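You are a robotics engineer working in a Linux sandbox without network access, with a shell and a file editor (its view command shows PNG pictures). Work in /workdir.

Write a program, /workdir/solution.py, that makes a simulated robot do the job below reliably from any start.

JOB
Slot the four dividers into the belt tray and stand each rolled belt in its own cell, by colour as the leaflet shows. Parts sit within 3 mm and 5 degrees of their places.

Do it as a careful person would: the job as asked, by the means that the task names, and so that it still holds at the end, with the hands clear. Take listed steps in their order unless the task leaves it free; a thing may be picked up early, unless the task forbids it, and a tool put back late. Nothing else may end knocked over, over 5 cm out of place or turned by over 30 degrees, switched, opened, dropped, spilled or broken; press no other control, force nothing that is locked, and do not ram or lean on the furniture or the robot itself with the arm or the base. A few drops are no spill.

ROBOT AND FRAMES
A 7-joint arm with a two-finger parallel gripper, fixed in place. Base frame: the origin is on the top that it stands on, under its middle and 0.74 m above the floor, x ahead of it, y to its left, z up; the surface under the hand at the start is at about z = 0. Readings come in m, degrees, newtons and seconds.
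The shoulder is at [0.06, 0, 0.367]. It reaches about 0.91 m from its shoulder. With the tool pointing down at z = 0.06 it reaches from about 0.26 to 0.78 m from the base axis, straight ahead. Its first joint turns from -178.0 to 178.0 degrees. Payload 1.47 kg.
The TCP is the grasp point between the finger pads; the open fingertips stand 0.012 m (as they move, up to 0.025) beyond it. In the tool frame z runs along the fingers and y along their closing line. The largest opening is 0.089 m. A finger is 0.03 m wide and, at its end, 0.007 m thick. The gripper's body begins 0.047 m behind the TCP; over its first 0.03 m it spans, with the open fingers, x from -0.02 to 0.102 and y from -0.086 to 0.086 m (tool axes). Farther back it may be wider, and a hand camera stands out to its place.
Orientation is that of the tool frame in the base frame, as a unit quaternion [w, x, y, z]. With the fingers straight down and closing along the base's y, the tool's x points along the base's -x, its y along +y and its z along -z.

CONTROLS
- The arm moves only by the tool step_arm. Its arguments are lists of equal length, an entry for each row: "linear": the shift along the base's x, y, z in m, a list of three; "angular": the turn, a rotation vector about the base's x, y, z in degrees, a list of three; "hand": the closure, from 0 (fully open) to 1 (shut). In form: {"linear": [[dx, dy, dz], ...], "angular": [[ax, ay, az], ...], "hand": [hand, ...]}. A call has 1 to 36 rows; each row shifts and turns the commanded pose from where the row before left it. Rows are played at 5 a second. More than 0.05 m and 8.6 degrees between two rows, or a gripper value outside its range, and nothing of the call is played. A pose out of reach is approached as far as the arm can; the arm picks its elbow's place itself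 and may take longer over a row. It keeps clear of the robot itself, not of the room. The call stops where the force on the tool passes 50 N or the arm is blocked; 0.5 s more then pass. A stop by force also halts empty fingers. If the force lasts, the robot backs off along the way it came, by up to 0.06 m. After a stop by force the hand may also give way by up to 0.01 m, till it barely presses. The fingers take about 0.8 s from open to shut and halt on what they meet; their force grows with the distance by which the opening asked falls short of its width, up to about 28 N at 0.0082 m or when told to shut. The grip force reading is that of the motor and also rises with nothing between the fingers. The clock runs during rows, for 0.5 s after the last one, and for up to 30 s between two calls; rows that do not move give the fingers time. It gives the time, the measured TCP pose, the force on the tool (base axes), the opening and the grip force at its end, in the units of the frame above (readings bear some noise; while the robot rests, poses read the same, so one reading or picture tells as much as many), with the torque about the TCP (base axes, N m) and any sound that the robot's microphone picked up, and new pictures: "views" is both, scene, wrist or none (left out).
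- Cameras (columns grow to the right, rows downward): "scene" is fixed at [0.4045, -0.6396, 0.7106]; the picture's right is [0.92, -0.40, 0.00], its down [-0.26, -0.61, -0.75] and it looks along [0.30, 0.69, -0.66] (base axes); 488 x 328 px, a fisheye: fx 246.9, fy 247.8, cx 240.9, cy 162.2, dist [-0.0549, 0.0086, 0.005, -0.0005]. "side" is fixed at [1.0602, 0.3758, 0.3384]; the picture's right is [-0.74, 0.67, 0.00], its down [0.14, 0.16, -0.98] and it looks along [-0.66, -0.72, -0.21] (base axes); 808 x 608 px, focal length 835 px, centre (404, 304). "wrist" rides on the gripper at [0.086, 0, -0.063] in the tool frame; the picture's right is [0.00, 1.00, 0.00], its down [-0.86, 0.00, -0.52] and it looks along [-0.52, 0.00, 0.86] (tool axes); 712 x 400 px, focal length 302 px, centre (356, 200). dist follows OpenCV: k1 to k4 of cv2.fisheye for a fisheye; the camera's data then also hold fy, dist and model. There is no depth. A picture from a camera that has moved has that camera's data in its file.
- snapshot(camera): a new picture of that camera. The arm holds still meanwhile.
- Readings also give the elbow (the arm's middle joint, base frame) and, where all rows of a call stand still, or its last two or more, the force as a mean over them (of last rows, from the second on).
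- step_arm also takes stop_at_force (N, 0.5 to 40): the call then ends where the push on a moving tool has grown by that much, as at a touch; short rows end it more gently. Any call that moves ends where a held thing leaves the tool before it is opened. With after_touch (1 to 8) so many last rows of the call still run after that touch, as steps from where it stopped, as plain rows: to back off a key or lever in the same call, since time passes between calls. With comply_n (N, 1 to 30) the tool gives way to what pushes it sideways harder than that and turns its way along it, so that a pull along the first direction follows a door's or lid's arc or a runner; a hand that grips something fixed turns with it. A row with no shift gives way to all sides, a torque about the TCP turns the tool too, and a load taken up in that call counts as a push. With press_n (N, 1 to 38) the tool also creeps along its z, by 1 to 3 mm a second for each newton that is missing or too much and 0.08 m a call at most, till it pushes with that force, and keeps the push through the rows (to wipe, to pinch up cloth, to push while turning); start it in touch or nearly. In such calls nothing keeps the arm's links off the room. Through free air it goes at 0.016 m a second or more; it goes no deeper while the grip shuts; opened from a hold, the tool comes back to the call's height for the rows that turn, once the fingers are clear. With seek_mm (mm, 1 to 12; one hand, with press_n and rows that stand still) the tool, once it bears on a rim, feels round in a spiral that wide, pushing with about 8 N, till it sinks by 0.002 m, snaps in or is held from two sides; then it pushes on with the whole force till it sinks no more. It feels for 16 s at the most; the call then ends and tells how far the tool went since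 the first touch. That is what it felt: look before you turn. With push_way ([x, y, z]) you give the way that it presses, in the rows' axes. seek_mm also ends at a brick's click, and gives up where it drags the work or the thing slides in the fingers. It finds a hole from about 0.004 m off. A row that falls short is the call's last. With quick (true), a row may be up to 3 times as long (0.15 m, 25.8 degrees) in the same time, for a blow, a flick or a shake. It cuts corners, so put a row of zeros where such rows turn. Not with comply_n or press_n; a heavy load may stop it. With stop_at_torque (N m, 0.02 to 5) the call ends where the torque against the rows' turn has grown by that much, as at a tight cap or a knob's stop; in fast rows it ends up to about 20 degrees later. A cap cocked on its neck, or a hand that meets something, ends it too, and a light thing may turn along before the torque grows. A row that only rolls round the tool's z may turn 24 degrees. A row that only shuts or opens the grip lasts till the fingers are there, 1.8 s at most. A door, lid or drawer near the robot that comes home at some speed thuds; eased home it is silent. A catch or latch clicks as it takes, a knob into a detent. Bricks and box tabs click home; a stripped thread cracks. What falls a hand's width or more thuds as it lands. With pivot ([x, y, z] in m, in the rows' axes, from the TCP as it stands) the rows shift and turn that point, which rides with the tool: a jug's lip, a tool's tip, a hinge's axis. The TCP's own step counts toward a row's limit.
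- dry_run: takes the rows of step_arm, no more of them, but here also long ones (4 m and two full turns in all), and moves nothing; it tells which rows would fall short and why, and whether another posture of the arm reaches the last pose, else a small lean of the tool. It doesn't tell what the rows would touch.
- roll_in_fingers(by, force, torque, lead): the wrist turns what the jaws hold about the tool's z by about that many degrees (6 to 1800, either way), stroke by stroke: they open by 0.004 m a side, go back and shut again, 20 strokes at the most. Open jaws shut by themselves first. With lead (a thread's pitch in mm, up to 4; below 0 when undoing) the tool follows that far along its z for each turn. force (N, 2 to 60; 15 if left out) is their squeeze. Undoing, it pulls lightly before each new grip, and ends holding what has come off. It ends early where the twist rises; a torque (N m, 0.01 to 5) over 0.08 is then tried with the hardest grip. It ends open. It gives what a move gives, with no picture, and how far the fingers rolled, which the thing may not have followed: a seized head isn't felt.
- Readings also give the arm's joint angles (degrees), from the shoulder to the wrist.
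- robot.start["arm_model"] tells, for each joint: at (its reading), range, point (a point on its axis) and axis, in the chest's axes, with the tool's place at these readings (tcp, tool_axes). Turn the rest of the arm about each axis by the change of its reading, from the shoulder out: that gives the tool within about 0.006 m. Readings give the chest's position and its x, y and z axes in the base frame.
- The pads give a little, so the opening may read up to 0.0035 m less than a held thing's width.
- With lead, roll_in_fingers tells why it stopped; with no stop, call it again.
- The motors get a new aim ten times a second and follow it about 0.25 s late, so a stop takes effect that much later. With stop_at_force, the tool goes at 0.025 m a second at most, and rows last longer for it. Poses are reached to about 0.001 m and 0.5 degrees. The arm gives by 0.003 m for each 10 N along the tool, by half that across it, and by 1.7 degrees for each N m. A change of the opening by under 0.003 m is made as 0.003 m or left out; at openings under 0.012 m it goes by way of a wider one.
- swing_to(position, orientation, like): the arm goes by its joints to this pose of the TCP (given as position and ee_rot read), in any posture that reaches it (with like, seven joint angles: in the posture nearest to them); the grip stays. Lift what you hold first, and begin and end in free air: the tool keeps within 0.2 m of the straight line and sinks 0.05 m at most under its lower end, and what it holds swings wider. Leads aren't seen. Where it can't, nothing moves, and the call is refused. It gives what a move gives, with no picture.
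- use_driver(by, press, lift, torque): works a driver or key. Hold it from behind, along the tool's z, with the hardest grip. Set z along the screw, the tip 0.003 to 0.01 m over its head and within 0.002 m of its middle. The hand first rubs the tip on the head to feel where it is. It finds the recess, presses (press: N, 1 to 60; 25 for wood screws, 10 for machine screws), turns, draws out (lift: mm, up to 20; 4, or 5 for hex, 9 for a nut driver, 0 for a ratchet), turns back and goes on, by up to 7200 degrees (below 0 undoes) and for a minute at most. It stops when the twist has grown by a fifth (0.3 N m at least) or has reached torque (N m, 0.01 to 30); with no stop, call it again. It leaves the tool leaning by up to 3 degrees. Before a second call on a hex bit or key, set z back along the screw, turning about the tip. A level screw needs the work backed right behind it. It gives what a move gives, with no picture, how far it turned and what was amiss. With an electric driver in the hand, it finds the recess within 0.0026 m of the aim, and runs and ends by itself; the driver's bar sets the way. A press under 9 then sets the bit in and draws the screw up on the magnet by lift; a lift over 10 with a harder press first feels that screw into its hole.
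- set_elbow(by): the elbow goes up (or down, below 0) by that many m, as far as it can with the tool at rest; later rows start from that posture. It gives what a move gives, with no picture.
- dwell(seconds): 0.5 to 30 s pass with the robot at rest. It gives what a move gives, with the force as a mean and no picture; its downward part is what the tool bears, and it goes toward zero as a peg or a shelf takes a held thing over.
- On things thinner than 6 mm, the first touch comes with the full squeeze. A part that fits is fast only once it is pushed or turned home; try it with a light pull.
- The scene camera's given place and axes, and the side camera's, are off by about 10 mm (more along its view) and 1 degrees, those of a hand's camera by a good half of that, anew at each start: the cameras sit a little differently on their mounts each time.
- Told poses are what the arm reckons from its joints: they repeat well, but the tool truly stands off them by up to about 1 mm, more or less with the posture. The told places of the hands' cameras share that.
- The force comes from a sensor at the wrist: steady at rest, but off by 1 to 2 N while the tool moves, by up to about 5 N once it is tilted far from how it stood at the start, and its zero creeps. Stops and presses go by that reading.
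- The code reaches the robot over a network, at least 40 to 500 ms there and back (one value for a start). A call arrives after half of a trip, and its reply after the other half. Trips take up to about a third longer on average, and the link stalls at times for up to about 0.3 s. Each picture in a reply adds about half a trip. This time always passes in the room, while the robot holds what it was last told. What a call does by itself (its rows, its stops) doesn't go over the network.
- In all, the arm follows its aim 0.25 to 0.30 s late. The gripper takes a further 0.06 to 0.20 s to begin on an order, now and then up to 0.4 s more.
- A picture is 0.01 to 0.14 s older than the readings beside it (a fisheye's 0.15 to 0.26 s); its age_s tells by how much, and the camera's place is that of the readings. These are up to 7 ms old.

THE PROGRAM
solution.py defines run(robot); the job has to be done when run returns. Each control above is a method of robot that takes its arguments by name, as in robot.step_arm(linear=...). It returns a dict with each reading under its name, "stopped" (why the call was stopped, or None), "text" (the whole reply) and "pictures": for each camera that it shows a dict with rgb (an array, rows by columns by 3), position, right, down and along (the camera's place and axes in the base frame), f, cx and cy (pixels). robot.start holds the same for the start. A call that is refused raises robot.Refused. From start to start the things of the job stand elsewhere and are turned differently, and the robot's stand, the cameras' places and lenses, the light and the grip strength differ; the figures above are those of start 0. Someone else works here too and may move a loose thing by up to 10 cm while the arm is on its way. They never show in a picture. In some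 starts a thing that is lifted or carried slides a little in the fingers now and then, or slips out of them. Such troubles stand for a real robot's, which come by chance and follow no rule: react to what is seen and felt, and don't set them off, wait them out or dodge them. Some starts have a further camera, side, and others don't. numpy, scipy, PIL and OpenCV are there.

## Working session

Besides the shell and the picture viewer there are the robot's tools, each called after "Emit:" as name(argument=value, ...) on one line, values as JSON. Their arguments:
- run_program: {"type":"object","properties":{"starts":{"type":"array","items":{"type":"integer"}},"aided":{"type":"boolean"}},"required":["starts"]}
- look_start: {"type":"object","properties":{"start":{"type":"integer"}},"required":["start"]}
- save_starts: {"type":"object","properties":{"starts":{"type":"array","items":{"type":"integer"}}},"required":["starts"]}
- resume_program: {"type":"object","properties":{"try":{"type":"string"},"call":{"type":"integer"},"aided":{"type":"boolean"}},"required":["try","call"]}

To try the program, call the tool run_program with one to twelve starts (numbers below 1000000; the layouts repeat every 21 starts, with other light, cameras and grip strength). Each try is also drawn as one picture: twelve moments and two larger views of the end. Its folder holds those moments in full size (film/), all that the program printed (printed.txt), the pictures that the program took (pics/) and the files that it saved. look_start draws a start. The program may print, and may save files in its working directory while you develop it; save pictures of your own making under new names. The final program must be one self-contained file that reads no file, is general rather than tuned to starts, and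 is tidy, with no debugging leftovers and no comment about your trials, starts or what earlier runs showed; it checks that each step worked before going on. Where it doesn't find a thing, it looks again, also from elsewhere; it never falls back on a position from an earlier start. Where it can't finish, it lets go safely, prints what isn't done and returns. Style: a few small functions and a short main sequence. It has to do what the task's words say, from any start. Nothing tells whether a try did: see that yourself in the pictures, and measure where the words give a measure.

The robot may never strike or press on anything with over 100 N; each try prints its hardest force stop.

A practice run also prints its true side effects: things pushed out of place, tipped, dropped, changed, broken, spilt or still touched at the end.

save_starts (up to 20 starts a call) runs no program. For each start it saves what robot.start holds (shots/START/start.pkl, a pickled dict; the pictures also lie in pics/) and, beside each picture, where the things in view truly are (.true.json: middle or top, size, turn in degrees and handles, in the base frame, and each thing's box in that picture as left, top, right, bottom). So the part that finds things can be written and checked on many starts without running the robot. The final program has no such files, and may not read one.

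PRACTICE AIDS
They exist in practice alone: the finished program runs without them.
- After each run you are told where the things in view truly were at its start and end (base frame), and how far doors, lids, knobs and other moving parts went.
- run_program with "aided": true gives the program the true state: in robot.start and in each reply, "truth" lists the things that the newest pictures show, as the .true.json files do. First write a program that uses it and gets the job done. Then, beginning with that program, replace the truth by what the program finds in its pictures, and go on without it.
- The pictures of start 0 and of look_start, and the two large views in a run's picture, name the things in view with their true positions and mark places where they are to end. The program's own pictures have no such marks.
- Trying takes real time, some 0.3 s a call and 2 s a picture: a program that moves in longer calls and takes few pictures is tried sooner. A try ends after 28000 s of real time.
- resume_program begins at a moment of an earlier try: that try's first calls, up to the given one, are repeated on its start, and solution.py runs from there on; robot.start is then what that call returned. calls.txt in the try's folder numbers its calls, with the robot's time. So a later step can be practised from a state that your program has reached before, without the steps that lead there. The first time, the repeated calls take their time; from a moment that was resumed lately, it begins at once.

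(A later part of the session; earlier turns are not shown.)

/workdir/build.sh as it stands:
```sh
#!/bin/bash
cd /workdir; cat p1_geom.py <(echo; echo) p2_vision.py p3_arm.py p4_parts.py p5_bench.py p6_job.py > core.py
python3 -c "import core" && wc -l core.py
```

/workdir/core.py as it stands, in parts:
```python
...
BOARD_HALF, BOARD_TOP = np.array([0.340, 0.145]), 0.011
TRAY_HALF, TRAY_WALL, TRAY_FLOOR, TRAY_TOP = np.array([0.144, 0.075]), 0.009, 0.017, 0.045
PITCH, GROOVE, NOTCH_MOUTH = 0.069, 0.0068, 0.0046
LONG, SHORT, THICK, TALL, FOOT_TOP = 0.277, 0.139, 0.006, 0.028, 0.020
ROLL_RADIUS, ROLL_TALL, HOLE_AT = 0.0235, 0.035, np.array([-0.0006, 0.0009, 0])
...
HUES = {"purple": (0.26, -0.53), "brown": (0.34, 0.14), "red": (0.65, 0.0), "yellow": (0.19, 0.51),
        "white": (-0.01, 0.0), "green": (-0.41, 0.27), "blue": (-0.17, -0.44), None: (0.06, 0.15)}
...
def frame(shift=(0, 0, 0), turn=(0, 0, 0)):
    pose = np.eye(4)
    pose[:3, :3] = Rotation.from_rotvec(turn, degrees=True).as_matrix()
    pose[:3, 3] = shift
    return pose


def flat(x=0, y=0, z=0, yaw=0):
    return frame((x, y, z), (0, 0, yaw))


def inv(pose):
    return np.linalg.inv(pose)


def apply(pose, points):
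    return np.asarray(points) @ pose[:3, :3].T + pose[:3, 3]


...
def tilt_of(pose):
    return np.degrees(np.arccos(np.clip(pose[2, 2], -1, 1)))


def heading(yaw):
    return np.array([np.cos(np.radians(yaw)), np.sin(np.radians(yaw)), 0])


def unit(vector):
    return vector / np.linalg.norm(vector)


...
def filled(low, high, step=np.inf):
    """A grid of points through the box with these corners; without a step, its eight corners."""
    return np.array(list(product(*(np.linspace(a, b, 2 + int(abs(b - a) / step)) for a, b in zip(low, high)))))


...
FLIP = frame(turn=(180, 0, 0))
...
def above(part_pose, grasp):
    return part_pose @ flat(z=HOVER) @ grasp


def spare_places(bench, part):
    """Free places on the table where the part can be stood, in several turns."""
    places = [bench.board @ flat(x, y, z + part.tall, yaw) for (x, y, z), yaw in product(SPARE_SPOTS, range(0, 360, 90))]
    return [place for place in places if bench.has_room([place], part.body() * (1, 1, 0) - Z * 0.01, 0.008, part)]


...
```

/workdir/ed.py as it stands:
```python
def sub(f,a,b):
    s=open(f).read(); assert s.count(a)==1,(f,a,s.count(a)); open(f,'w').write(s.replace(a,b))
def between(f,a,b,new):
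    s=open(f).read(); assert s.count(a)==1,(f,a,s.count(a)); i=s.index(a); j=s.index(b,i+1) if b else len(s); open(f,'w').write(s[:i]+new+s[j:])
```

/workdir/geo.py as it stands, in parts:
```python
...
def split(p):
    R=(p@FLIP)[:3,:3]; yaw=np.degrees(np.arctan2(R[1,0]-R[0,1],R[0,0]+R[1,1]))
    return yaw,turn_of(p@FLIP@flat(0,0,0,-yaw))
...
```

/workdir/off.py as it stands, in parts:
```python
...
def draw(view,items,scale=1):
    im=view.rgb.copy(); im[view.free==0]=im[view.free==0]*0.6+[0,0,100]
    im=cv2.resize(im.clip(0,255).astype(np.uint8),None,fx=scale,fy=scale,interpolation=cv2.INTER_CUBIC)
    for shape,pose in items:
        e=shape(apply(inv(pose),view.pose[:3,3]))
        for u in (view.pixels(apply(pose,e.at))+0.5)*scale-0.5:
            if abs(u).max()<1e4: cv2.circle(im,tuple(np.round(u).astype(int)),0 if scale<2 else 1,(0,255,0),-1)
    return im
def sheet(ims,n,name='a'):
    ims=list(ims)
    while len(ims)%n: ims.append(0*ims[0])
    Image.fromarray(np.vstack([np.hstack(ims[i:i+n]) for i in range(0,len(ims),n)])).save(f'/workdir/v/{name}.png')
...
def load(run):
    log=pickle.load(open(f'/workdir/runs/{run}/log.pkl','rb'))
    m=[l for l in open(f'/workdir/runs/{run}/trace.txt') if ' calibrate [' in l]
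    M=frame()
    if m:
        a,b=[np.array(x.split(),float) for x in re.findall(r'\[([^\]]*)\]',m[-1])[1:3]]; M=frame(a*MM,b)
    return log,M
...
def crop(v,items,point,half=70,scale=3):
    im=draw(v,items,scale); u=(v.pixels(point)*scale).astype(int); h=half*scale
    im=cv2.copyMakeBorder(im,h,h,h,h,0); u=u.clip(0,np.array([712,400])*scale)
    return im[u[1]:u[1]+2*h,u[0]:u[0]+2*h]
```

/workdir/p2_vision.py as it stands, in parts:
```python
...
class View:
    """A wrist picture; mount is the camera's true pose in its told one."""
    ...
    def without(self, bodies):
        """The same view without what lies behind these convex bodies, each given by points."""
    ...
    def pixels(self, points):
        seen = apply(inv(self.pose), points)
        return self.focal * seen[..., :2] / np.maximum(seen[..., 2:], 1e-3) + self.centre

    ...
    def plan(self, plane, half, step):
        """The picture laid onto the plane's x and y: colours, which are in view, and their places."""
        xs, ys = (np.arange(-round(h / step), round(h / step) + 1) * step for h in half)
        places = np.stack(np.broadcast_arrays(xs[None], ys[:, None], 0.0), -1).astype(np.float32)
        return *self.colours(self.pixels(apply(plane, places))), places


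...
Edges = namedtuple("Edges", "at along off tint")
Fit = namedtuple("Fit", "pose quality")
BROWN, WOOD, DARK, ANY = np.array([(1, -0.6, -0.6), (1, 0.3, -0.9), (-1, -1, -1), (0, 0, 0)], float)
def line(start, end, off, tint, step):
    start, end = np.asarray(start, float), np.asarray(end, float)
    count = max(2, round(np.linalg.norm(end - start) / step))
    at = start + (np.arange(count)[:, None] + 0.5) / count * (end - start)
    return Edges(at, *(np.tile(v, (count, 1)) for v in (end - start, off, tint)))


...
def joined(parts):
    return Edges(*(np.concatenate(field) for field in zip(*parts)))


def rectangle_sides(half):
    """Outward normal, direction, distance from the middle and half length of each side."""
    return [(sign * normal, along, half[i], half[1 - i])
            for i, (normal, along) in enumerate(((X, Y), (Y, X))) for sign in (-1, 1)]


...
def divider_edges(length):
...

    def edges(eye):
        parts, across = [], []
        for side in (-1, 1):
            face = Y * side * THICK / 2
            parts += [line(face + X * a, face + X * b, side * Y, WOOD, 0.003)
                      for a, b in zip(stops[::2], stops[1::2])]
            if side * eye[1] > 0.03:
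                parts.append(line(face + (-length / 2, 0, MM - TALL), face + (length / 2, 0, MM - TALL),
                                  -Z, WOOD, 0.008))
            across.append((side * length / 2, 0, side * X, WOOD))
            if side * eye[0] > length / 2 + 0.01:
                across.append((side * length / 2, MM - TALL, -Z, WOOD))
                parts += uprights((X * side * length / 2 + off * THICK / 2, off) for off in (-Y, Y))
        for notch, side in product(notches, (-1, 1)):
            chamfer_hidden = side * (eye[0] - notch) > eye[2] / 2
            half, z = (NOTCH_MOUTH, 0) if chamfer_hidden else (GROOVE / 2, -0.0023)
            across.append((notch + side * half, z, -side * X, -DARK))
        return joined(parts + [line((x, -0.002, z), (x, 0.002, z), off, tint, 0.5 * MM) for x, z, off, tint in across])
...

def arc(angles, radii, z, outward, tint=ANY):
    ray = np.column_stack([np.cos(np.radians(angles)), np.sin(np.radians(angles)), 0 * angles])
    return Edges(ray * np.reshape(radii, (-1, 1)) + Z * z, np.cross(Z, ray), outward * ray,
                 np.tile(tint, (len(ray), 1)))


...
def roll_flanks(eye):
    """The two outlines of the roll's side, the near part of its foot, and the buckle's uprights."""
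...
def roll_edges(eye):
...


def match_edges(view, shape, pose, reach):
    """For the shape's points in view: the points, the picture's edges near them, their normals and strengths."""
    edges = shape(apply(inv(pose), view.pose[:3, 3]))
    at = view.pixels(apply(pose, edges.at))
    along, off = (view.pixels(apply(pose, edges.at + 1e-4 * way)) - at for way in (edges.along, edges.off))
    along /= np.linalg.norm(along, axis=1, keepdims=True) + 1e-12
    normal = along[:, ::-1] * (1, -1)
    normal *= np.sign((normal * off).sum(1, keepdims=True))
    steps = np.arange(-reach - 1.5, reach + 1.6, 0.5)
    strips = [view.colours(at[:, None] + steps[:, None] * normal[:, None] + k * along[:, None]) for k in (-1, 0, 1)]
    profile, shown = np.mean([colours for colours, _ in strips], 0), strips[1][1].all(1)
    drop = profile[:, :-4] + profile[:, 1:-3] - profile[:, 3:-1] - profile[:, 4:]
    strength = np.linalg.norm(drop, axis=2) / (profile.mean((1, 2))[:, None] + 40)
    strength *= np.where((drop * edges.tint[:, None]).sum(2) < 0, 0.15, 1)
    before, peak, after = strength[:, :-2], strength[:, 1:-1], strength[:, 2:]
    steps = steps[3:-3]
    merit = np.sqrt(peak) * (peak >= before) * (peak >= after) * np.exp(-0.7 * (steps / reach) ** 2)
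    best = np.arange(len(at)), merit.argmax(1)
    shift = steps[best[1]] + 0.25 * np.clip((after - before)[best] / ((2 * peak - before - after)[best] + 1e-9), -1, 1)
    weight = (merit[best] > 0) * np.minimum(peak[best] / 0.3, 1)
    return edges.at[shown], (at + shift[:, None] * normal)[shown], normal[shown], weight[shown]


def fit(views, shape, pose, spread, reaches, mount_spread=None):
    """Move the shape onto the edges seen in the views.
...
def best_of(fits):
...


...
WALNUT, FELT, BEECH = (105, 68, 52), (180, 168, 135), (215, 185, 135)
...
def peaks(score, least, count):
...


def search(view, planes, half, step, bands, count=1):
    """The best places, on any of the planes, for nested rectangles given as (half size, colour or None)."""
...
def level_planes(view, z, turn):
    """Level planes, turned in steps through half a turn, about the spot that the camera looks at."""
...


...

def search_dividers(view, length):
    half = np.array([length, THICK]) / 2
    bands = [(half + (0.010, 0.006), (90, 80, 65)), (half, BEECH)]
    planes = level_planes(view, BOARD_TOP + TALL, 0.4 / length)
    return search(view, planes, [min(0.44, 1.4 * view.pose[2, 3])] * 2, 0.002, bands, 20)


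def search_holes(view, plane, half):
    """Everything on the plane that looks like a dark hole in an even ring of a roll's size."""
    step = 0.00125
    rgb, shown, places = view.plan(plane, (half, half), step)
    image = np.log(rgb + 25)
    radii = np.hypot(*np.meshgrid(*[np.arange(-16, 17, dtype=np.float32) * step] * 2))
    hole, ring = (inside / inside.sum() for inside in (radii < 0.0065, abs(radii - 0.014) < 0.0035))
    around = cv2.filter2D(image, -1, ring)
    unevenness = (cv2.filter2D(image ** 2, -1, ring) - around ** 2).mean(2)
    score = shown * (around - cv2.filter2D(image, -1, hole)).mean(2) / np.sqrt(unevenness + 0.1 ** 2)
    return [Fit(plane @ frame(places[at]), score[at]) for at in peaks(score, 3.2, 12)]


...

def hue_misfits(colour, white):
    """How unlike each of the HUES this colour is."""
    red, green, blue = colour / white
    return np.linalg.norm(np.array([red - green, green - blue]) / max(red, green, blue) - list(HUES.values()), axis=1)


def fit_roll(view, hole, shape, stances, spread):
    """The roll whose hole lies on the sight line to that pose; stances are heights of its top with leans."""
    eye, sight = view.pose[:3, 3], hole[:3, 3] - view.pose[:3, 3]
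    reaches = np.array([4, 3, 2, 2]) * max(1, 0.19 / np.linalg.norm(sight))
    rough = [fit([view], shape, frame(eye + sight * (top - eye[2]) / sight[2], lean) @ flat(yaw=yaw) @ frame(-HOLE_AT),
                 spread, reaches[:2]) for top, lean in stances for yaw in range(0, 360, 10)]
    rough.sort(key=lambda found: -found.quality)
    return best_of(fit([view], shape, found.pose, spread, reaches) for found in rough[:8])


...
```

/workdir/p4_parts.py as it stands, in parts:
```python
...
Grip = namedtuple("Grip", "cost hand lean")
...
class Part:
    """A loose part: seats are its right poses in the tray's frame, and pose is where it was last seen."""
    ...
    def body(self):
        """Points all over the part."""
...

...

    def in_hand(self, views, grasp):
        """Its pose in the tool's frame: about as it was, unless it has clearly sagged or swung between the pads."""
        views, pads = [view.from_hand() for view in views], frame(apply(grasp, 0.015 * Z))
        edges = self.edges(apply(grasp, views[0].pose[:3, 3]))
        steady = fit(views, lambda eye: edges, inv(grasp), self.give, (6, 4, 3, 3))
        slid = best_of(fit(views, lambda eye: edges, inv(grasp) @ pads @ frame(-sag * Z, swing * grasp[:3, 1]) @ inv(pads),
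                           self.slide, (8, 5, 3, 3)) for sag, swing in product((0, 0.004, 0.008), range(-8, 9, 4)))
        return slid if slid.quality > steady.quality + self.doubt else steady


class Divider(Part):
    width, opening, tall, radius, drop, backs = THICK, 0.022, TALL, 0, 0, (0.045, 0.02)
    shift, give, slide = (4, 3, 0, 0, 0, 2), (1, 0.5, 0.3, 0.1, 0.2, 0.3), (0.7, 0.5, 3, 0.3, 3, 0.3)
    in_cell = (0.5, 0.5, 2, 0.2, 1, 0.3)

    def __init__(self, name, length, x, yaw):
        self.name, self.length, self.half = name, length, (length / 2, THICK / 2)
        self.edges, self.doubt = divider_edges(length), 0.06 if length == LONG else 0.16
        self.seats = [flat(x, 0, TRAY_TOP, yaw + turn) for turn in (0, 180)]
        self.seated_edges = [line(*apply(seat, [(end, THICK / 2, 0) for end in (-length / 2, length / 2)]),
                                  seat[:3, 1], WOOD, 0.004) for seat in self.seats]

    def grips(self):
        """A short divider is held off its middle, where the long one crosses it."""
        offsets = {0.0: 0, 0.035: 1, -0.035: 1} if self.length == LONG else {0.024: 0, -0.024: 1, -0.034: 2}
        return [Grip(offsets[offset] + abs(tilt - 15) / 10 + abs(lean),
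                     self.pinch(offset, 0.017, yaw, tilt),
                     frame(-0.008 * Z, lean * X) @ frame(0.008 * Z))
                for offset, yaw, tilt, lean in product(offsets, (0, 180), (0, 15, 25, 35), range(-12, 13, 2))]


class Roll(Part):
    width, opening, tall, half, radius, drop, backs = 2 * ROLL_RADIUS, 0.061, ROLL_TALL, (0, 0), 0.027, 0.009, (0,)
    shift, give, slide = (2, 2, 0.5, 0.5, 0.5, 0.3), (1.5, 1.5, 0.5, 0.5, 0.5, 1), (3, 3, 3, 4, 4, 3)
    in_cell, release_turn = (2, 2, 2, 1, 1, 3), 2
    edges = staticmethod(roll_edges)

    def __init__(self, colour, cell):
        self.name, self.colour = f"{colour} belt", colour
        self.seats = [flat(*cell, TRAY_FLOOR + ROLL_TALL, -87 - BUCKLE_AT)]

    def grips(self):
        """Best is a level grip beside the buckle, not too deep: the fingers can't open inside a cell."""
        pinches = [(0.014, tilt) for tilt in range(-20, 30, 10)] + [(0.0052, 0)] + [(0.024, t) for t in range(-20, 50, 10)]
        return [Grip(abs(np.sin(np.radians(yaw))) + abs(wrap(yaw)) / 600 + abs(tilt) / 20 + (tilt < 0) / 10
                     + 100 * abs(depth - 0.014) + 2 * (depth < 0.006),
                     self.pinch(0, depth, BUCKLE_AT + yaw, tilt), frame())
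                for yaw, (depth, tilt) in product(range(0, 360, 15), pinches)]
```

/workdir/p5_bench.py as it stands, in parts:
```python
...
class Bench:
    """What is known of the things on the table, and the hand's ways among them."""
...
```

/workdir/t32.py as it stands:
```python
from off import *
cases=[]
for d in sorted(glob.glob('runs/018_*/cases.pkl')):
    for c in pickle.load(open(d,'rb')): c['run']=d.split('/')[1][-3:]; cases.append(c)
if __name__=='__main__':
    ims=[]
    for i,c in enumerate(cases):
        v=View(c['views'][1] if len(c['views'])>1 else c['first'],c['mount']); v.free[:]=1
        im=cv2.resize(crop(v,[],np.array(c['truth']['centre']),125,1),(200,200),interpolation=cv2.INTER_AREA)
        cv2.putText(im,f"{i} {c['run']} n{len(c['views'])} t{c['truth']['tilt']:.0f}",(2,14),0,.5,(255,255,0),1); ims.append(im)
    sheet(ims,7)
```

View /workdir/v/a.png

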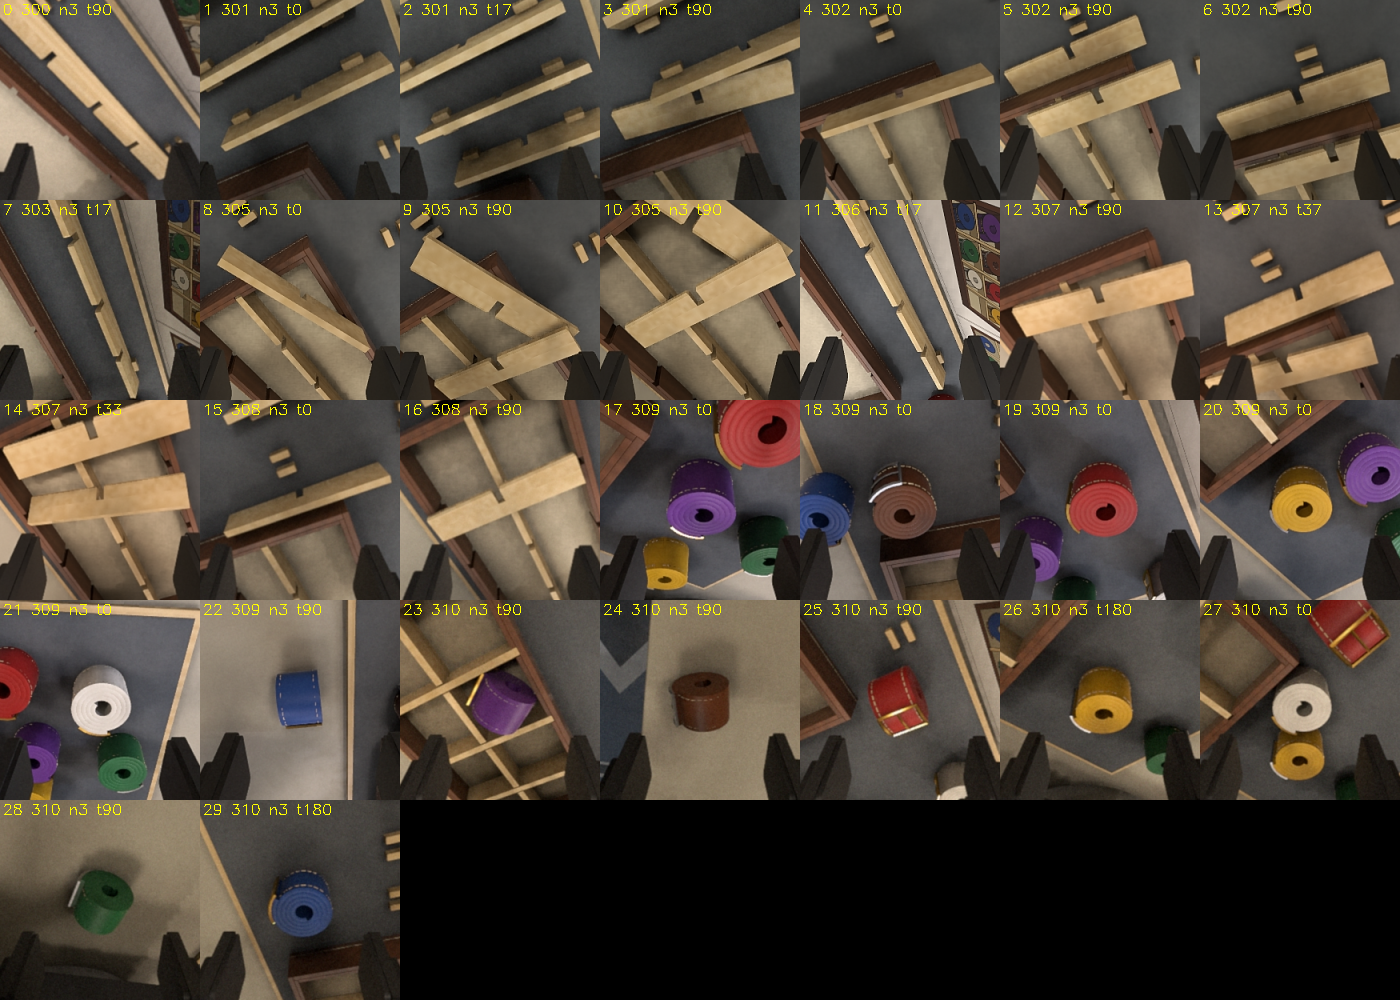

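```bash
cd /workdir
python3 - <<'E'
from ed import *
sub('p2_vision.py','def arc(angles','''def divider_outline(length):
    """A divider's outline from any side; the long one is notched from above, a short one from below."""
    notches, rim = ((-PITCH, 0, PITCH), 0) if length == LONG else ((0,), -TALL)
    cuts = [(notch + side * GROOVE / 2, z) for notch in notches
            for side, z in ((-1, rim), (-1, -TALL / 2), (1, -TALL / 2), (1, rim))]
    corners = [x * X + z * Z for x, z in [(-length / 2, -TALL - rim), (-length / 2, rim), *cuts,
                                          (length / 2, rim), (length / 2, -TALL - rim)]]
    sides = [(a, b, unit(np.cross(b - a, Y)) * (1 if length == LONG else -1))
             for a, b in zip(corners, corners[1:] + corners[:1])]
    lines = [(a + face, off, face, line(a + face, b + face, off + unit(face), WOOD, np.linalg.norm(b - a) ** 0.5 / 70))
             for a, b, off in sides for face in (-Y * THICK / 2, Y * THICK / 2)]
    return lambda eye: joined(edges for at, off, face, edges in lines if ((eye - at) @ off > 0) != ((eye - at) @ face > 0))


def arc(angles''')
sub('p2_vision.py','def match_edges','''def roll_outline(eye):
    """A roll seen from any side; its bottom is the mirror image of its top."""
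    def mirrored(edges):
        return Edges(edges.at * (1, 1, -1) - ROLL_TALL * Z, edges.along * (1, 1, -1), edges.off * (1, 1, -1), edges.tint)

    mirrored_eye = eye * (1, 1, -1) - ROLL_TALL * Z
    if max(eye[2], mirrored_eye[2]) < 0.04:
        return joined(roll_flanks(eye) + [mirrored(roll_flanks(mirrored_eye)[0])])
    return roll_edges(eye) if eye[2] > 0 else mirrored(roll_edges(mirrored_eye))


def match_edges''')
between('p2_vision.py','def search_dividers','def search_holes','''def search_dividers(view, length, width, count):
    half = np.array([length, width]) / 2
    bands = [(half + (0.010, 0.006), (90, 80, 65)), (half, BEECH)]
    planes = level_planes(view, BOARD_TOP + TALL, 0.4 / length)
    return search(view, planes, [min(0.44, 1.4 * view.pose[2, 3])] * 2, 0.002, bands, count)


''')
sub('p5_bench.py','search_dividers(view, length)','search_dividers(view, length, THICK, 20)')
sub('p4_parts.py','''    def in_hand(self''','''    def anyhow(self, views, middles):
        """Its pose, whichever way it stands or lies, with its middle near one of these frames."""
        top = flat(z=self.tall / 2)
        rough = sorted((fit(views, self.outline, middle @ stance @ top, self.sway, (12, 8, 5, 3))
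                        for middle, stance in product(middles, self.stances)), key=lambda found: -found.quality)
        return best_of(fit(views, self.outline, found.pose @ inv(top) @ twin @ top, self.sway, (5, 3, 2, 2))
                       for found, twin in product(rough[:3], self.twins))

    def in_hand(self''')
sub('p4_parts.py','''    in_cell = (0.5, 0.5, 2, 0.2, 1, 0.3)
''','''    in_cell, sway, twins = (0.5, 0.5, 2, 0.2, 1, 0.3), (6, 6, 6, 15, 5, 5), (frame(), FLIP)
    stances = [frame(turn=pitch * Y) @ frame(turn=roll * X) for pitch, roll in product((0, -14, 14), range(0, 180, 45))]
''')
sub('p4_parts.py','''        self.seats = [flat(x, 0, TRAY_TOP''','''        self.outline = divider_outline(length)
        self.seats = [flat(x, 0, TRAY_TOP''')
sub('p4_parts.py','''    def grips(self):
        """A short''','''    def sightings(self, view):
        return [found for width in (THICK, 0.016, TALL) for found in search_dividers(view, self.length, width, 2)]

    def grips(self):
        """A short''')
sub('p4_parts.py','''    edges = staticmethod(roll_edges)
''','''    edges, outline, sway = staticmethod(roll_edges), staticmethod(roll_outline), (6, 6, 6, 12, 12, 6)
    stances = [frame()] + [frame(turn=lean * heading(yaw)) for lean, yaws in ((45, range(0, 360, 60)), (90, range(0, 180, 30)))
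                           for yaw in yaws]
    twins = [flat(yaw=yaw) @ end for yaw in range(0, 360, 15) for end in (frame(), FLIP)]
''')
sub('p4_parts.py','''    def grips(self):
        """Best is''','''    def sightings(self, view):
        red, blue = HUES[self.colour]
        shades = np.exp(2 * np.array([red, 0, -blue]))
        colour = tuple(shades / shades.max() * (220 if self.colour == "white" else 130))
        bands = [((0.042, 0.042), (110, 108, 100)), ((0.03, 0.03), None), ((0.017, 0.017), colour)]
        return search(view, level_planes(view, BOARD_TOP + ROLL_TALL, 180), (0.4, 0.4), 0.002, bands, 4)

    def grips(self):
        """Best is''')
E
./build.sh
cat > t33.py <<'E'
from t32 import *
from multiprocessing import Pool
def part_of(name): return Divider(name,LONG if 'long' in name else SHORT,0,0) if 'divider' in name else Roll(name.split()[0],(0,0))
def one(i):
    c=cases[i]; p=part_of(c['name']); t=np.array(c['truth']['centre']); t0=time.process_time()
    bodies=[apply(q,part_of(n).body()) for n,q in c['known'] if q is not None and 'gone' and not any(np.linalg.norm(q[:2,3]-o[:2])<0.0 for o in c['others'])]
    bodies+=[apply(c['board'],filled(n*(d-0.005)-t_*h+Z*BOARD_TOP,n*d+t_*h)) for n,t_,d,h in rectangle_sides(BOARD_HALF)]
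    views=[View(r,c['mount']).without(bodies) for r in [c['first']]+c['views']]
    v=views[0]; eye=v.pose[:3,3]
    def miss(q,pt): return np.linalg.norm(v.pixels(q)-v.pixels(pt))
    S=[s for s in p.sightings(v) if apply(inv(c['board']),s.pose[:3,3])[1]<BOARD_HALF[1] and (isinstance(p,Roll) or all(miss(s.pose[:3,3],o)>min(25,miss(s.pose[:3,3],t)) for o in c['others']))]
    f1=p.anyhow([v],[s.pose for s in S])
    if f1.pose is None: return f'{i} {c["name"]} nothing',None
    mid=f1.pose@flat(z=-p.tall/2); m=mid[:3,3]; yaw=np.degrees(np.arctan2(mid[1,0],mid[0,0])); t1=time.process_time()
    f=p.anyhow(views,[flat(*(eye+(m-eye)*(z-eye[2])/(m[2]-eye[2])),yaw) for z in (0.015,0.03,0.045,0.06)])
    e=apply(f.pose,-p.tall/2*Z)-t
    return '%2d %-12s sight %s q1 %.2f px %3.0f | q %.2f err %s tilt %3.0f true %3.0f cpu %.0f+%.0f'%(i,c['name'][:12],np.array([int(miss(s.pose[:3,3],t)) for s in S]),f1.quality,miss(m,t),f.quality,(e*1000).round(1),tilt_of(f.pose),c['truth']['tilt'],t1-t0,time.process_time()-t1),f.pose
if __name__=='__main__':
    cv2.setNumThreads(1); ids=[int(a) for a in sys.argv[1:]] or range(len(cases))
    R=Pool(2).map(one,ids,1); pickle.dump(dict(zip(ids,[r[1] for r in R])),open('found.pkl','wb'))
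    for r in R: print(r[0])
E
time OMP_NUM_THREADS=1 python3 t33.py
```

```text
1262 core.py
 0 long divider sight [ 14 447  11  11   9  10] q1 0.85 px   1 | q 0.78 err [ 0.3 -0.3  1.9] tilt  77 true  90 cpu 22+1
 1 left short d sight [  3  48  49 235 104  56] q1 0.97 px   4 | q 0.59 err [-1.   0.1  2.5] tilt   1 true   0 cpu 15+1
 2 middle short sight [ 9  3 55] q1 0.98 px  11 | q 0.54 err [3.8 3.1 1.4] tilt 175 true  17 cpu 15+1
 3 right short  sight [9 8] q1 0.71 px   9 | q 0.57 err [-1.2  0.2  1.9] tilt  91 true  90 cpu 15+1
 4 left short d sight [ 14   6   4  11 101  98] q1 0.91 px   1 | q 0.81 err [-0.3  0.2  0.8] tilt   0 true   0 cpu 15+1
 5 middle short sight [401 312   7   3 303] q1 0.90 px   1 | q 0.81 err [ 0.2 -0.2  0.3] tilt  91 true  90 cpu 16+1
 6 right short  sight [ 12 578 266 571 136] q1 0.93 px 136 | q 0.76 err [ -36.2 -146.1   34.7] tilt  92 true  90 cpu 17+1
 7 long divider sight [  3  83   2 377 370 370] q1 0.93 px   0 | q 0.81 err [-0.1  0.4  0.6] tilt  16 true  17 cpu 23+1
 8 left short d sight [ 13   7 145 137 198 144] q1 0.89 px   7 | q 0.69 err [-0.3 -0.6  2.2] tilt   1 true   0 cpu 15+1
 9 middle short sight [219 219 319   8   4  75] q1 0.80 px  79 | q 0.72 err [-58.6  36.5   4.8] tilt 101 true  90 cpu 14+1
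10 right short  sight [ 15 175 173   4] q1 0.91 px   2 | q 0.74 err [-0.4 -0.2  1.1] tilt  91 true  90 cpu 15+1
11 long divider sight [ 4 76  2 16] q1 0.90 px   1 | q 0.79 err [-0.2  0.6  0.5] tilt  15 true  17 cpu 23+2
12 left short d sight [261 177   5 182   1 142] q1 0.94 px   1 | q 0.82 err [-0.1  0.3  1. ] tilt  90 true  90 cpu 15+1
13 middle short sight [4 4] q1 0.80 px   1 | q 0.74 err [-0.1 -0.2  1.8] tilt  36 true  37 cpu 16+1
14 right short  sight [461  13  14 185] q1 0.84 px   5 | q 0.79 err [0.4 0.  1. ] tilt  33 true  33 cpu 16+1
15 left short d sight [ 4 88 93 98] q1 0.91 px   5 | q 0.63 err [0.4 0.6 1.2] tilt   0 true   0 cpu 16+1
16 middle short sight [307 409 420   3 299] q1 0.93 px   1 | q 0.80 err [ 1.1 -0.   2.3] tilt  81 true  90 cpu 16+1
17 purple belt  sight [3] q1 0.46 px   6 | q 0.73 err [ 2.4  1.  -0.7] tilt   0 true   0 cpu 1+5
18 brown belt   sight [  0 201 131] q1 0.70 px   2 | q 0.74 err [ 1.  -1.9 -0.5] tilt   1 true   0 cpu 1+5
19 red belt     sight [  2 360  86] q1 0.75 px  84 | q 0.76 err [-74.6 -18.3  -0.8] tilt   0 true   0 cpu 2+5
20 yellow belt  sight [  6 409 146 360] q1 0.90 px 400 | q 0.92 err [-23.6 364.3  15.7] tilt  44 true   0 cpu 1+5
21 white belt   sight [  8 282 124] q1 0.77 px   3 | q 0.76 err [ 2.5 -0.1 -0.8] tilt   0 true   0 cpu 1+5
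22 blue belt    sight [  3 374 241 401] q1 0.90 px   3 | q 0.77 err [-0.7  2.2  1. ] tilt  90 true  90 cpu 1+4
23 purple belt  sight [3] q1 0.81 px   1 | q 0.70 err [ 1.1 -1.   1.6] tilt  90 true  90 cpu 1+5
24 brown belt   sight [ 15 388 383 261] q1 0.71 px 264 | q 0.62 err [270.2 -36.5  39.2] tilt 100 true  90 cpu 1+5
25 red belt     sight [205 336 301 266] q1 0.66 px 296 | q 0.53 err [-65.5 287.9  -2.2] tilt  95 true  90 cpu 1+5
26 yellow belt  sight [  3 134 345 353] q1 0.64 px 135 | q 0.54 err [115.6  63.6   4.4] tilt  94 true 180 cpu 1+4
27 white belt   sight [462] q1 0.16 px 466 | q 0.15 err [-197.9  441.1  -10.6] tilt  91 true   0 cpu 1+5
28 green belt nothing
29 blue belt    sight [  1 449 186] q1 0.85 px   3 | q 0.76 err [ 1.8 -1.7 -0.8] tilt 179 true 180 cpu 1+5
real	3m7.846s
user	6m1.277s
sys	0m9.628s
```

```bash
cd /workdir; python3 - <<'E'
from ed import *
between('p2_vision.py','    lines = [(a + face, off, face','def arc(angles','''
    def edges(eye):
        parts = []
        for (a, b, off), face in product(sides, (-Y, Y)):
            seen = [way for way in (off, face) if (eye - a - face * THICK / 2) @ way > 0]
            if seen:
                parts.append(line(a + face * THICK / 2, b + face * THICK / 2, off + face,
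                                  WOOD if len(seen) == 1 else ANY, np.linalg.norm(b - a) ** 0.5 / 70))
        return joined(parts)
    return edges


''')
between('p2_vision.py','def hue_misfits','def fit_roll','''def hue_misfits(colours, white):
    """How unlike each of the HUES these colours are."""
    shares = colours / white
    hues = -np.diff(shares) / (shares.max(-1, keepdims=True) + 1e-6)
    return np.linalg.norm(hues[..., None, :] - list(HUES.values()), axis=-1)


def search_colour(view, colour, white):
    """Patches of this colour that are about as large as a roll."""
    plane = level_planes(view, BOARD_TOP + ROLL_TALL, 180)[0]
    rgb, shown, places = view.plan(plane, (0.4, 0.4), 0.003)
    alike = shown & (hue_misfits(rgb, white).argmin(-1) == list(HUES).index(colour))
    alike &= (rgb / white).max(-1) > (0.5 if colour == "white" else 0.12)
    small, large = (cv2.GaussianBlur(np.float32(alike), (0, 0), sigma) for sigma in (4, 12))
    return [Fit(plane @ frame(places[at]), (small - large)[at]) for at in peaks(small - large, 0.2, 4)]


''')
between('p4_parts.py','''    def sightings(self, view):
        red''','''    def grips(self):
        """Best is''','''    def sightings(self, view, white):
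        return search_colour(view, self.colour, white)

''')
between('p4_parts.py','''    def sightings(self, view):
        return [found''','''    def grips(self):
        """A short''','''    def sightings(self, view, white):
        return [found for width in (0.008, 0.022) for found in search_dividers(view, self.length, width, 3)]

''')
sub('p2_vision.py','''    return search(view, planes, [min(0.44, 1.4 * view.pose[2, 3])] * 2, 0.002, bands, count)''','''    return search(view, planes, [min(0.44, 1.4 * view.pose[2, 3])] * 2, max(0.002, width / 3), bands, count)''')
sub('t33.py',"p.sightings(v) if","p.sightings(v if isinstance(p,Divider) else View(c['first'],c['mount']),c['white']) if")
sub('t33.py',"    f1=p.anyhow([v],[s.pose for s in S])","    f1=max([p.anyhow([v],[s.pose]) for s in S],key=lambda f:f.quality-np.linalg.norm(f.pose[:2,3]-c['spot'][:2]),default=Fit(None,0))")
sub('t33.py',"np.array([int(miss(s.pose[:3,3],t)) for s in S])","[(int(miss(s.pose[:3,3],t)),round(float(s.quality),1)) for s in S[:3]]")
sub('t33.py',"min(25,miss(s.pose[:3,3],t))","min(60,miss(s.pose[:3,3],t))")
E
./build.sh; time OMP_NUM_THREADS=1 python3 t33.py | sed 's/ divider//; s/sight //; s/  */ /g'
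```

```text
1276 core.py
 0 long [(13, 0.4), (448, 0.4), (38, 0.4)] q1 0.82 px 0 | q 0.72 err [-0.3 -0.3 0.6] tilt 92 true 90 cpu 7+3
 1 left short d [(3, 0.6), (48, 0.5), (56, 0.4)] q1 0.97 px 4 | q 0.61 err [-1.1 -0. 2.3] tilt 1 true 0 cpu 4+1
 2 middle short [(8, 0.6), (5, 0.5)] q1 0.90 px 12 | q 0.38 err [ 0.8 -1.1 34.8] tilt 14 true 17 cpu 4+1
 3 right short [(7, 0.6), (397, 0.5)] q1 0.73 px 2 | q 0.53 err [-0.4 0.3 2. ] tilt 89 true 90 cpu 4+1
 4 left short d [(14, 0.5), (6, 0.5), (91, 0.4)] q1 0.83 px 0 | q 0.77 err [-0.3 0.2 0.6] tilt 0 true 0 cpu 4+1
 5 middle short [(403, 0.7), (212, 0.6), (314, 0.6)] q1 0.82 px 1 | q 0.75 err [ 0.2 -0.1 0.1] tilt 88 true 90 cpu 4+2
 6 right short [(577, 0.4), (576, 0.4), (301, 0.4)] q1 0.83 px 300 | q 0.85 err [ -28.1 -302.4 17. ] tilt 8 true 90 cpu 5+1
 7 long [(1, 0.6), (85, 0.5), (83, 0.4)] q1 0.88 px 0 | q 0.81 err [-0. 0.4 0.2] tilt 16 true 17 cpu 7+2
 8 left short d [(8, 0.5), (13, 0.5), (153, 0.4)] q1 0.88 px 12 | q 0.65 err [-3.9 -2.4 0.7] tilt 178 true 0 cpu 4+1
 9 middle short [(220, 0.7), (219, 0.6), (223, 0.4)] q1 0.67 px 3 | q 0.63 err [ 0.4 -0.1 0.3] tilt 88 true 90 cpu 4+1
10 right short [(187, 0.5), (173, 0.8), (243, 0.6)] q1 0.90 px 173 | q 0.56 err [152.8 -36.5 -29.1] tilt 53 true 90 cpu 4+1
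11 long [(3, 0.5), (76, 0.4), (77, 0.4)] q1 0.92 px 1 | q 0.84 err [-0.2 0.6 0.2] tilt 16 true 17 cpu 6+3
12 left short d [(349, 0.4), (311, 0.4), (132, 0.4)] q1 0.90 px 1 | q 0.78 err [-0. 0.3 0.8] tilt 90 true 90 cpu 4+1
13 middle short [(5, 0.5), (271, 0.5)] q1 0.83 px 0 | q 0.76 err [-0. -0.1 1.4] tilt 37 true 37 cpu 4+1
14 right short [(460, 0.5), (14, 0.4), (460, 0.4)] q1 0.68 px 407 | q 0.68 err [-119.2 -367.5 -43.1] tilt 78 true 33 cpu 4+1
15 left short d [(6, 0.6), (318, 0.4), (99, 0.5)] q1 0.88 px 4 | q 0.60 err [0.5 0.5 1. ] tilt 0 true 0 cpu 4+1
16 middle short [(309, 0.5), (412, 0.5), (409, 0.8)] q1 0.92 px 1 | q 0.74 err [1.2 0.2 0.4] tilt 88 true 90 cpu 4+1
17 purple belt [(5, 0.6)] q1 0.46 px 4 | q 0.73 err [ 2.4 1. -0.7] tilt 0 true 0 cpu 1+5
18 brown belt [(3, 0.5), (136, 0.3), (67, 0.2)] q1 0.65 px 6 | q 0.74 err [ 1. -1.9 -0.5] tilt 1 true 0 cpu 3+5
19 red belt [(3, 0.6)] q1 0.50 px 7 | q 0.78 err [ 2.1 -0.3 -0.7] tilt 0 true 0 cpu 1+5
20 yellow belt [(1, 0.6)] q1 0.90 px 3 | q 0.76 err [ 2.2 0.1 -0.5] tilt 1 true 0 cpu 1+5
21 white belt [(409, 0.5), (288, 0.4), (193, 0.4)] q1 0.48 px 410 | q 0.47 err [-13.1 408.8 -15.7] tilt 94 true 0 cpu 3+5
22 blue belt [(2, 0.6)] q1 0.91 px 3 | q 0.77 err [-0.7 2.2 1. ] tilt 90 true 90 cpu 1+5
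23 purple belt [(2, 0.7)] q1 0.82 px 1 | q 0.70 err [ 1.1 -1. 1.6] tilt 90 true 90 cpu 1+5
24 brown belt [(18, 0.4), (389, 0.3), (409, 0.3)] q1 0.43 px 258 | q 0.48 err [265.8 -34. 4. ] tilt 84 true 90 cpu 5+5
25 red belt nothing
26 yellow belt [(5, 0.7)] q1 0.85 px 2 | q 0.81 err [ 2. -0.6 -0.5] tilt 180 true 180 cpu 1+5
27 white belt [(140, 0.5), (73, 0.5), (417, 0.5)] q1 0.33 px 141 | q 0.27 err [ 82.7 116.7 -15.6] tilt 89 true 0 cpu 3+5
28 green belt nothing
29 blue belt [(2, 0.6)] q1 0.74 px 2 | q 0.77 err [ 1.8 -1.7 -0.8] tilt 179 true 180 cpu 1+5
real	1m32.196s
user	2m58.188s
sys	0m2.831s
```

```bash
cd /workdir; cat > t34.py <<'E'
from t33 import *
F=pickle.load(open('found.pkl','rb')); ims=[]
for i in map(int,sys.argv[2:]):
    c=cases[i]; p=part_of(c['name'])
    bodies=[apply(q,part_of(n).body()) for n,q in c['known'] if q is not None]
    v=View(([c['first']]+c['views'])[int(sys.argv[1])],c['mount']).without(bodies)
    im=draw(v,[(p.outline,F[i])] if F.get(i) is not None else []); cv2.circle(im,tuple(v.pixels(np.array(c['truth']['centre'])).astype(int)),4,(255,0,255),2)
    cv2.putText(im,str(i),(5,25),0,1,(255,255,0),2); ims.append(cv2.resize(im,None,fx=.66,fy=.66,interpolation=cv2.INTER_AREA))
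sheet(ims,3)
E
python3 t34.py 0 2 6 10 14 21 24 25 27 8
```

```text
(no output)
```

View /workdir/v/a.png

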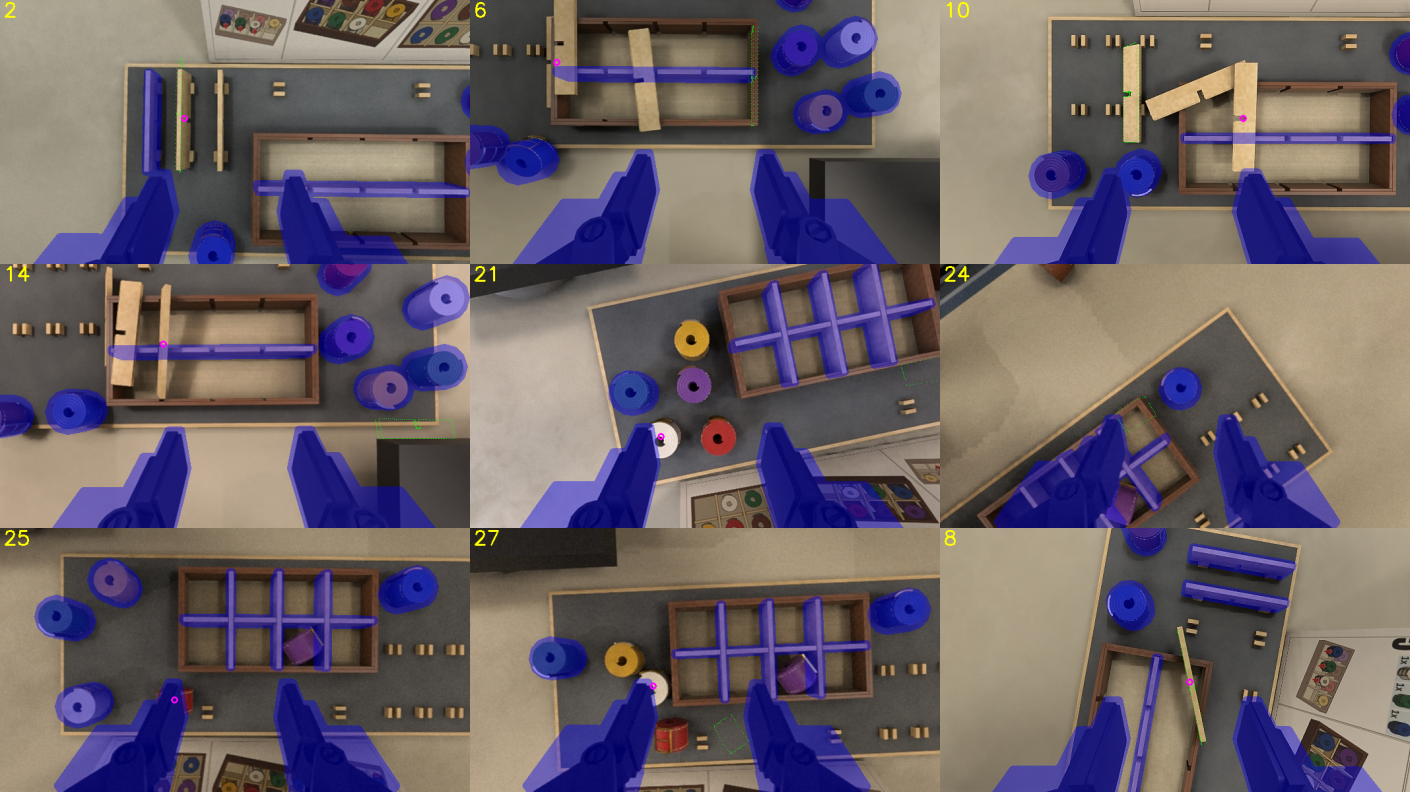

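```bash
cd /workdir; cat > t35.py <<'E'
from t33 import *
F=pickle.load(open('found.pkl','rb')); ims=[]
for i in map(int,sys.argv[1:]):
    c=cases[i]; p=part_of(c['name'])
    bodies=[apply(q,part_of(n).body()) for n,q in c['known'] if q is not None]
    for r in c['views']:
        v=View(r,c['mount']).without(bodies)
        ims.append(cv2.resize(crop(v,[(p.outline,F[i])],np.array(c['truth']['centre']),130,2),None,fx=.75,fy=.75,interpolation=cv2.INTER_AREA))
sheet(ims,3)
E
python3 t35.py 2 8
```

```text
(no output)
```

View /workdir/v/a.png

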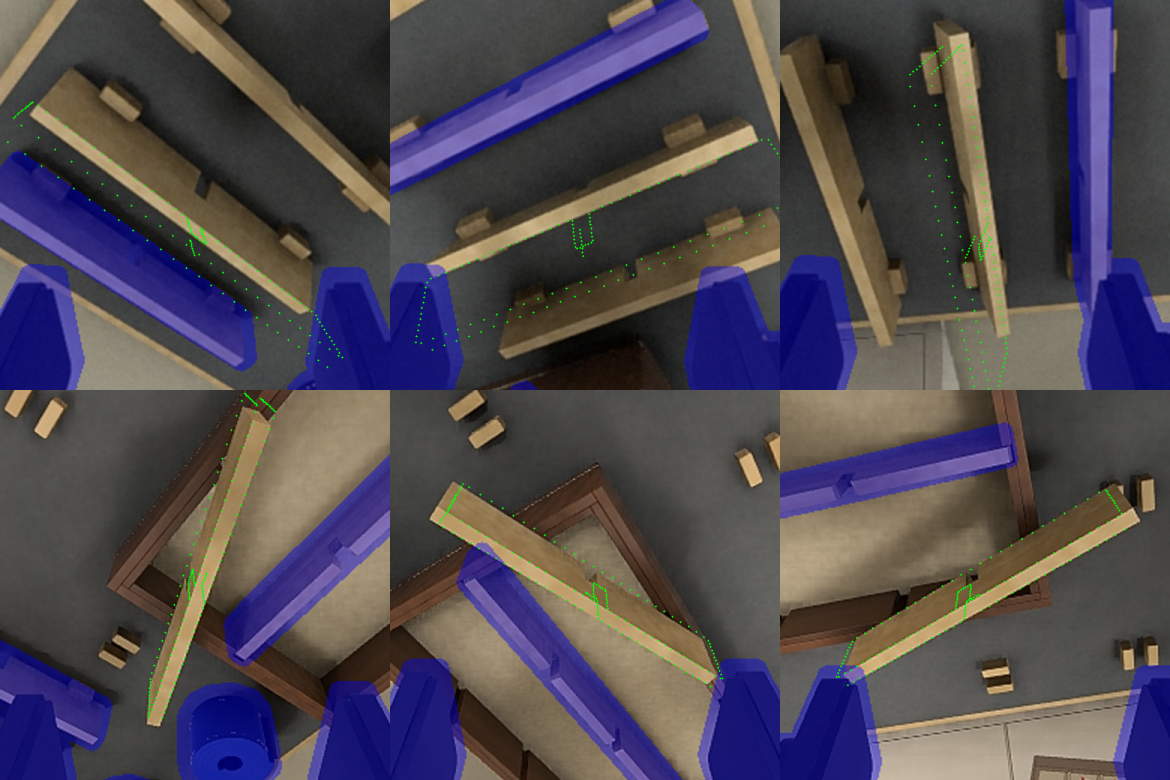

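```bash
cd /workdir; python3 - <<'E'
from ed import *
sub('p4_parts.py','''    in_cell, sway, twins = (0.5, 0.5, 2, 0.2, 1, 0.3), (6, 6, 6, 15, 5, 5), (frame(), FLIP)
    stances = [frame(turn=pitch * Y) @ frame(turn=roll * X) for pitch, roll in product((0, -14, 14), range(0, 180, 45))]
''','''    in_cell, sway = (0.5, 0.5, 2, 0.2, 1, 0.3), (6, 6, 6, 15, 5, 5)
    stances = [frame(aside * Y, pitch * Y) @ frame(turn=roll * X)
               for aside, pitch, roll in product((0, -0.007, 0.007), (0, -14, 14), range(0, 180, 45))]
    twins = [frame(along * X, turn * X) for along, turn in product((0, -0.005, 0.005, -0.01, 0.01), (0, 180))]
''')
sub('p4_parts.py','product(rough[:3], self.twins)','product(rough[:4], self.twins)')
sub('t33.py',"ids=[int(a) for a in sys.argv[1:]] or range(len(cases))","ids=[int(a) for a in sys.argv[1:]] or range(17)")
sub('t33.py',"    f1=max([p.anyhow([v],[s.pose]) for s in S]","    S=sorted(S,key=lambda s:np.linalg.norm(s.pose[:2,3]-c['spot'][:2])-s.quality/2)[:3]\n    f1=max([p.anyhow([v],[s.pose]) for s in S]")
E
./build.sh; time OMP_NUM_THREADS=1 python3 t33.py | sed 's/ divider//; s/sight //; s/  */ /g'
```

```text
1278 core.py
 0 long [(17, 0.6), (11, 0.5), (38, 0.4)] q1 0.85 px 1 | q 0.61 err [ 0.2 -0.2 1.9] tilt 77 true 90 cpu 9+9
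 1 left short d [(3, 0.6), (51, 0.6), (56, 0.4)] q1 0.98 px 5 | q 0.60 err [-1.1 -0. 2.3] tilt 1 true 0 cpu 5+5
 2 middle short [(8, 0.6), (5, 0.5)] q1 0.92 px 10 | q 0.63 err [-0.5 0.4 2.7] tilt 15 true 17 cpu 5+5
 3 right short [(7, 0.6), (397, 0.5)] q1 0.73 px 2 | q 0.53 err [-0.4 0.3 2. ] tilt 89 true 90 cpu 5+5
 4 left short d [(6, 0.5), (14, 0.5), (9, 0.5)] q1 0.85 px 5 | q 0.77 err [-0.3 0.2 0.6] tilt 0 true 0 cpu 5+5
 5 middle short [(2, 0.5), (187, 0.5), (212, 0.6)] q1 0.82 px 1 | q 0.75 err [ 0.2 -0.1 0.1] tilt 88 true 90 cpu 5+5
 6 right short [(268, 0.5), (301, 0.4), (567, 0.5)] q1 0.83 px 300 | q 0.85 err [ -27.7 -305.5 4.9] tilt 8 true 90 cpu 5+5
 7 long [(1, 0.6), (6, 0.5), (83, 0.4)] q1 0.90 px 15 | q 0.81 err [-0. 0.4 0.2] tilt 16 true 17 cpu 8+9
 8 left short d [(8, 0.5), (13, 0.5), (144, 0.6)] q1 0.90 px 2 | q 0.72 err [-0.3 -0.6 0.8] tilt 1 true 0 cpu 5+5
 9 middle short [(251, 0.5), (9, 0.5), (316, 0.5)] q1 0.70 px 3 | q 0.63 err [ 0.4 -0.1 0.3] tilt 88 true 90 cpu 5+4
10 right short [(173, 0.8), (189, 0.6), (243, 0.6)] q1 0.90 px 173 | q 0.84 err [151.5 -36.4 -31.3] tilt 66 true 90 cpu 5+5
11 long [(3, 0.5), (9, 0.4), (76, 0.4)] q1 0.92 px 9 | q 0.60 err [-17.7 1.2 26.3] tilt 164 true 17 cpu 8+8
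12 left short d [(4, 0.5), (167, 0.5), (132, 0.4)] q1 0.90 px 1 | q 0.78 err [-0. 0.3 0.8] tilt 90 true 90 cpu 5+5
13 middle short [(5, 0.5), (271, 0.5)] q1 0.83 px 0 | q 0.76 err [-0. -0.1 1.4] tilt 37 true 37 cpu 5+5
14 right short [(183, 0.5), (14, 0.4), (411, 0.5)] q1 0.79 px 4 | q 0.72 err [0.5 0.1 0.9] tilt 33 true 33 cpu 5+5
15 left short d [(6, 0.6), (99, 0.5), (318, 0.4)] q1 0.92 px 6 | q 0.60 err [0.5 0.5 1. ] tilt 0 true 0 cpu 5+5
16 middle short [(5, 0.6), (409, 0.8), (423, 0.7)] q1 0.93 px 1 | q 0.74 err [1.2 0.2 0.4] tilt 88 true 90 cpu 5+5
real	1m35.238s
user	3m4.973s
sys	0m2.840s
```

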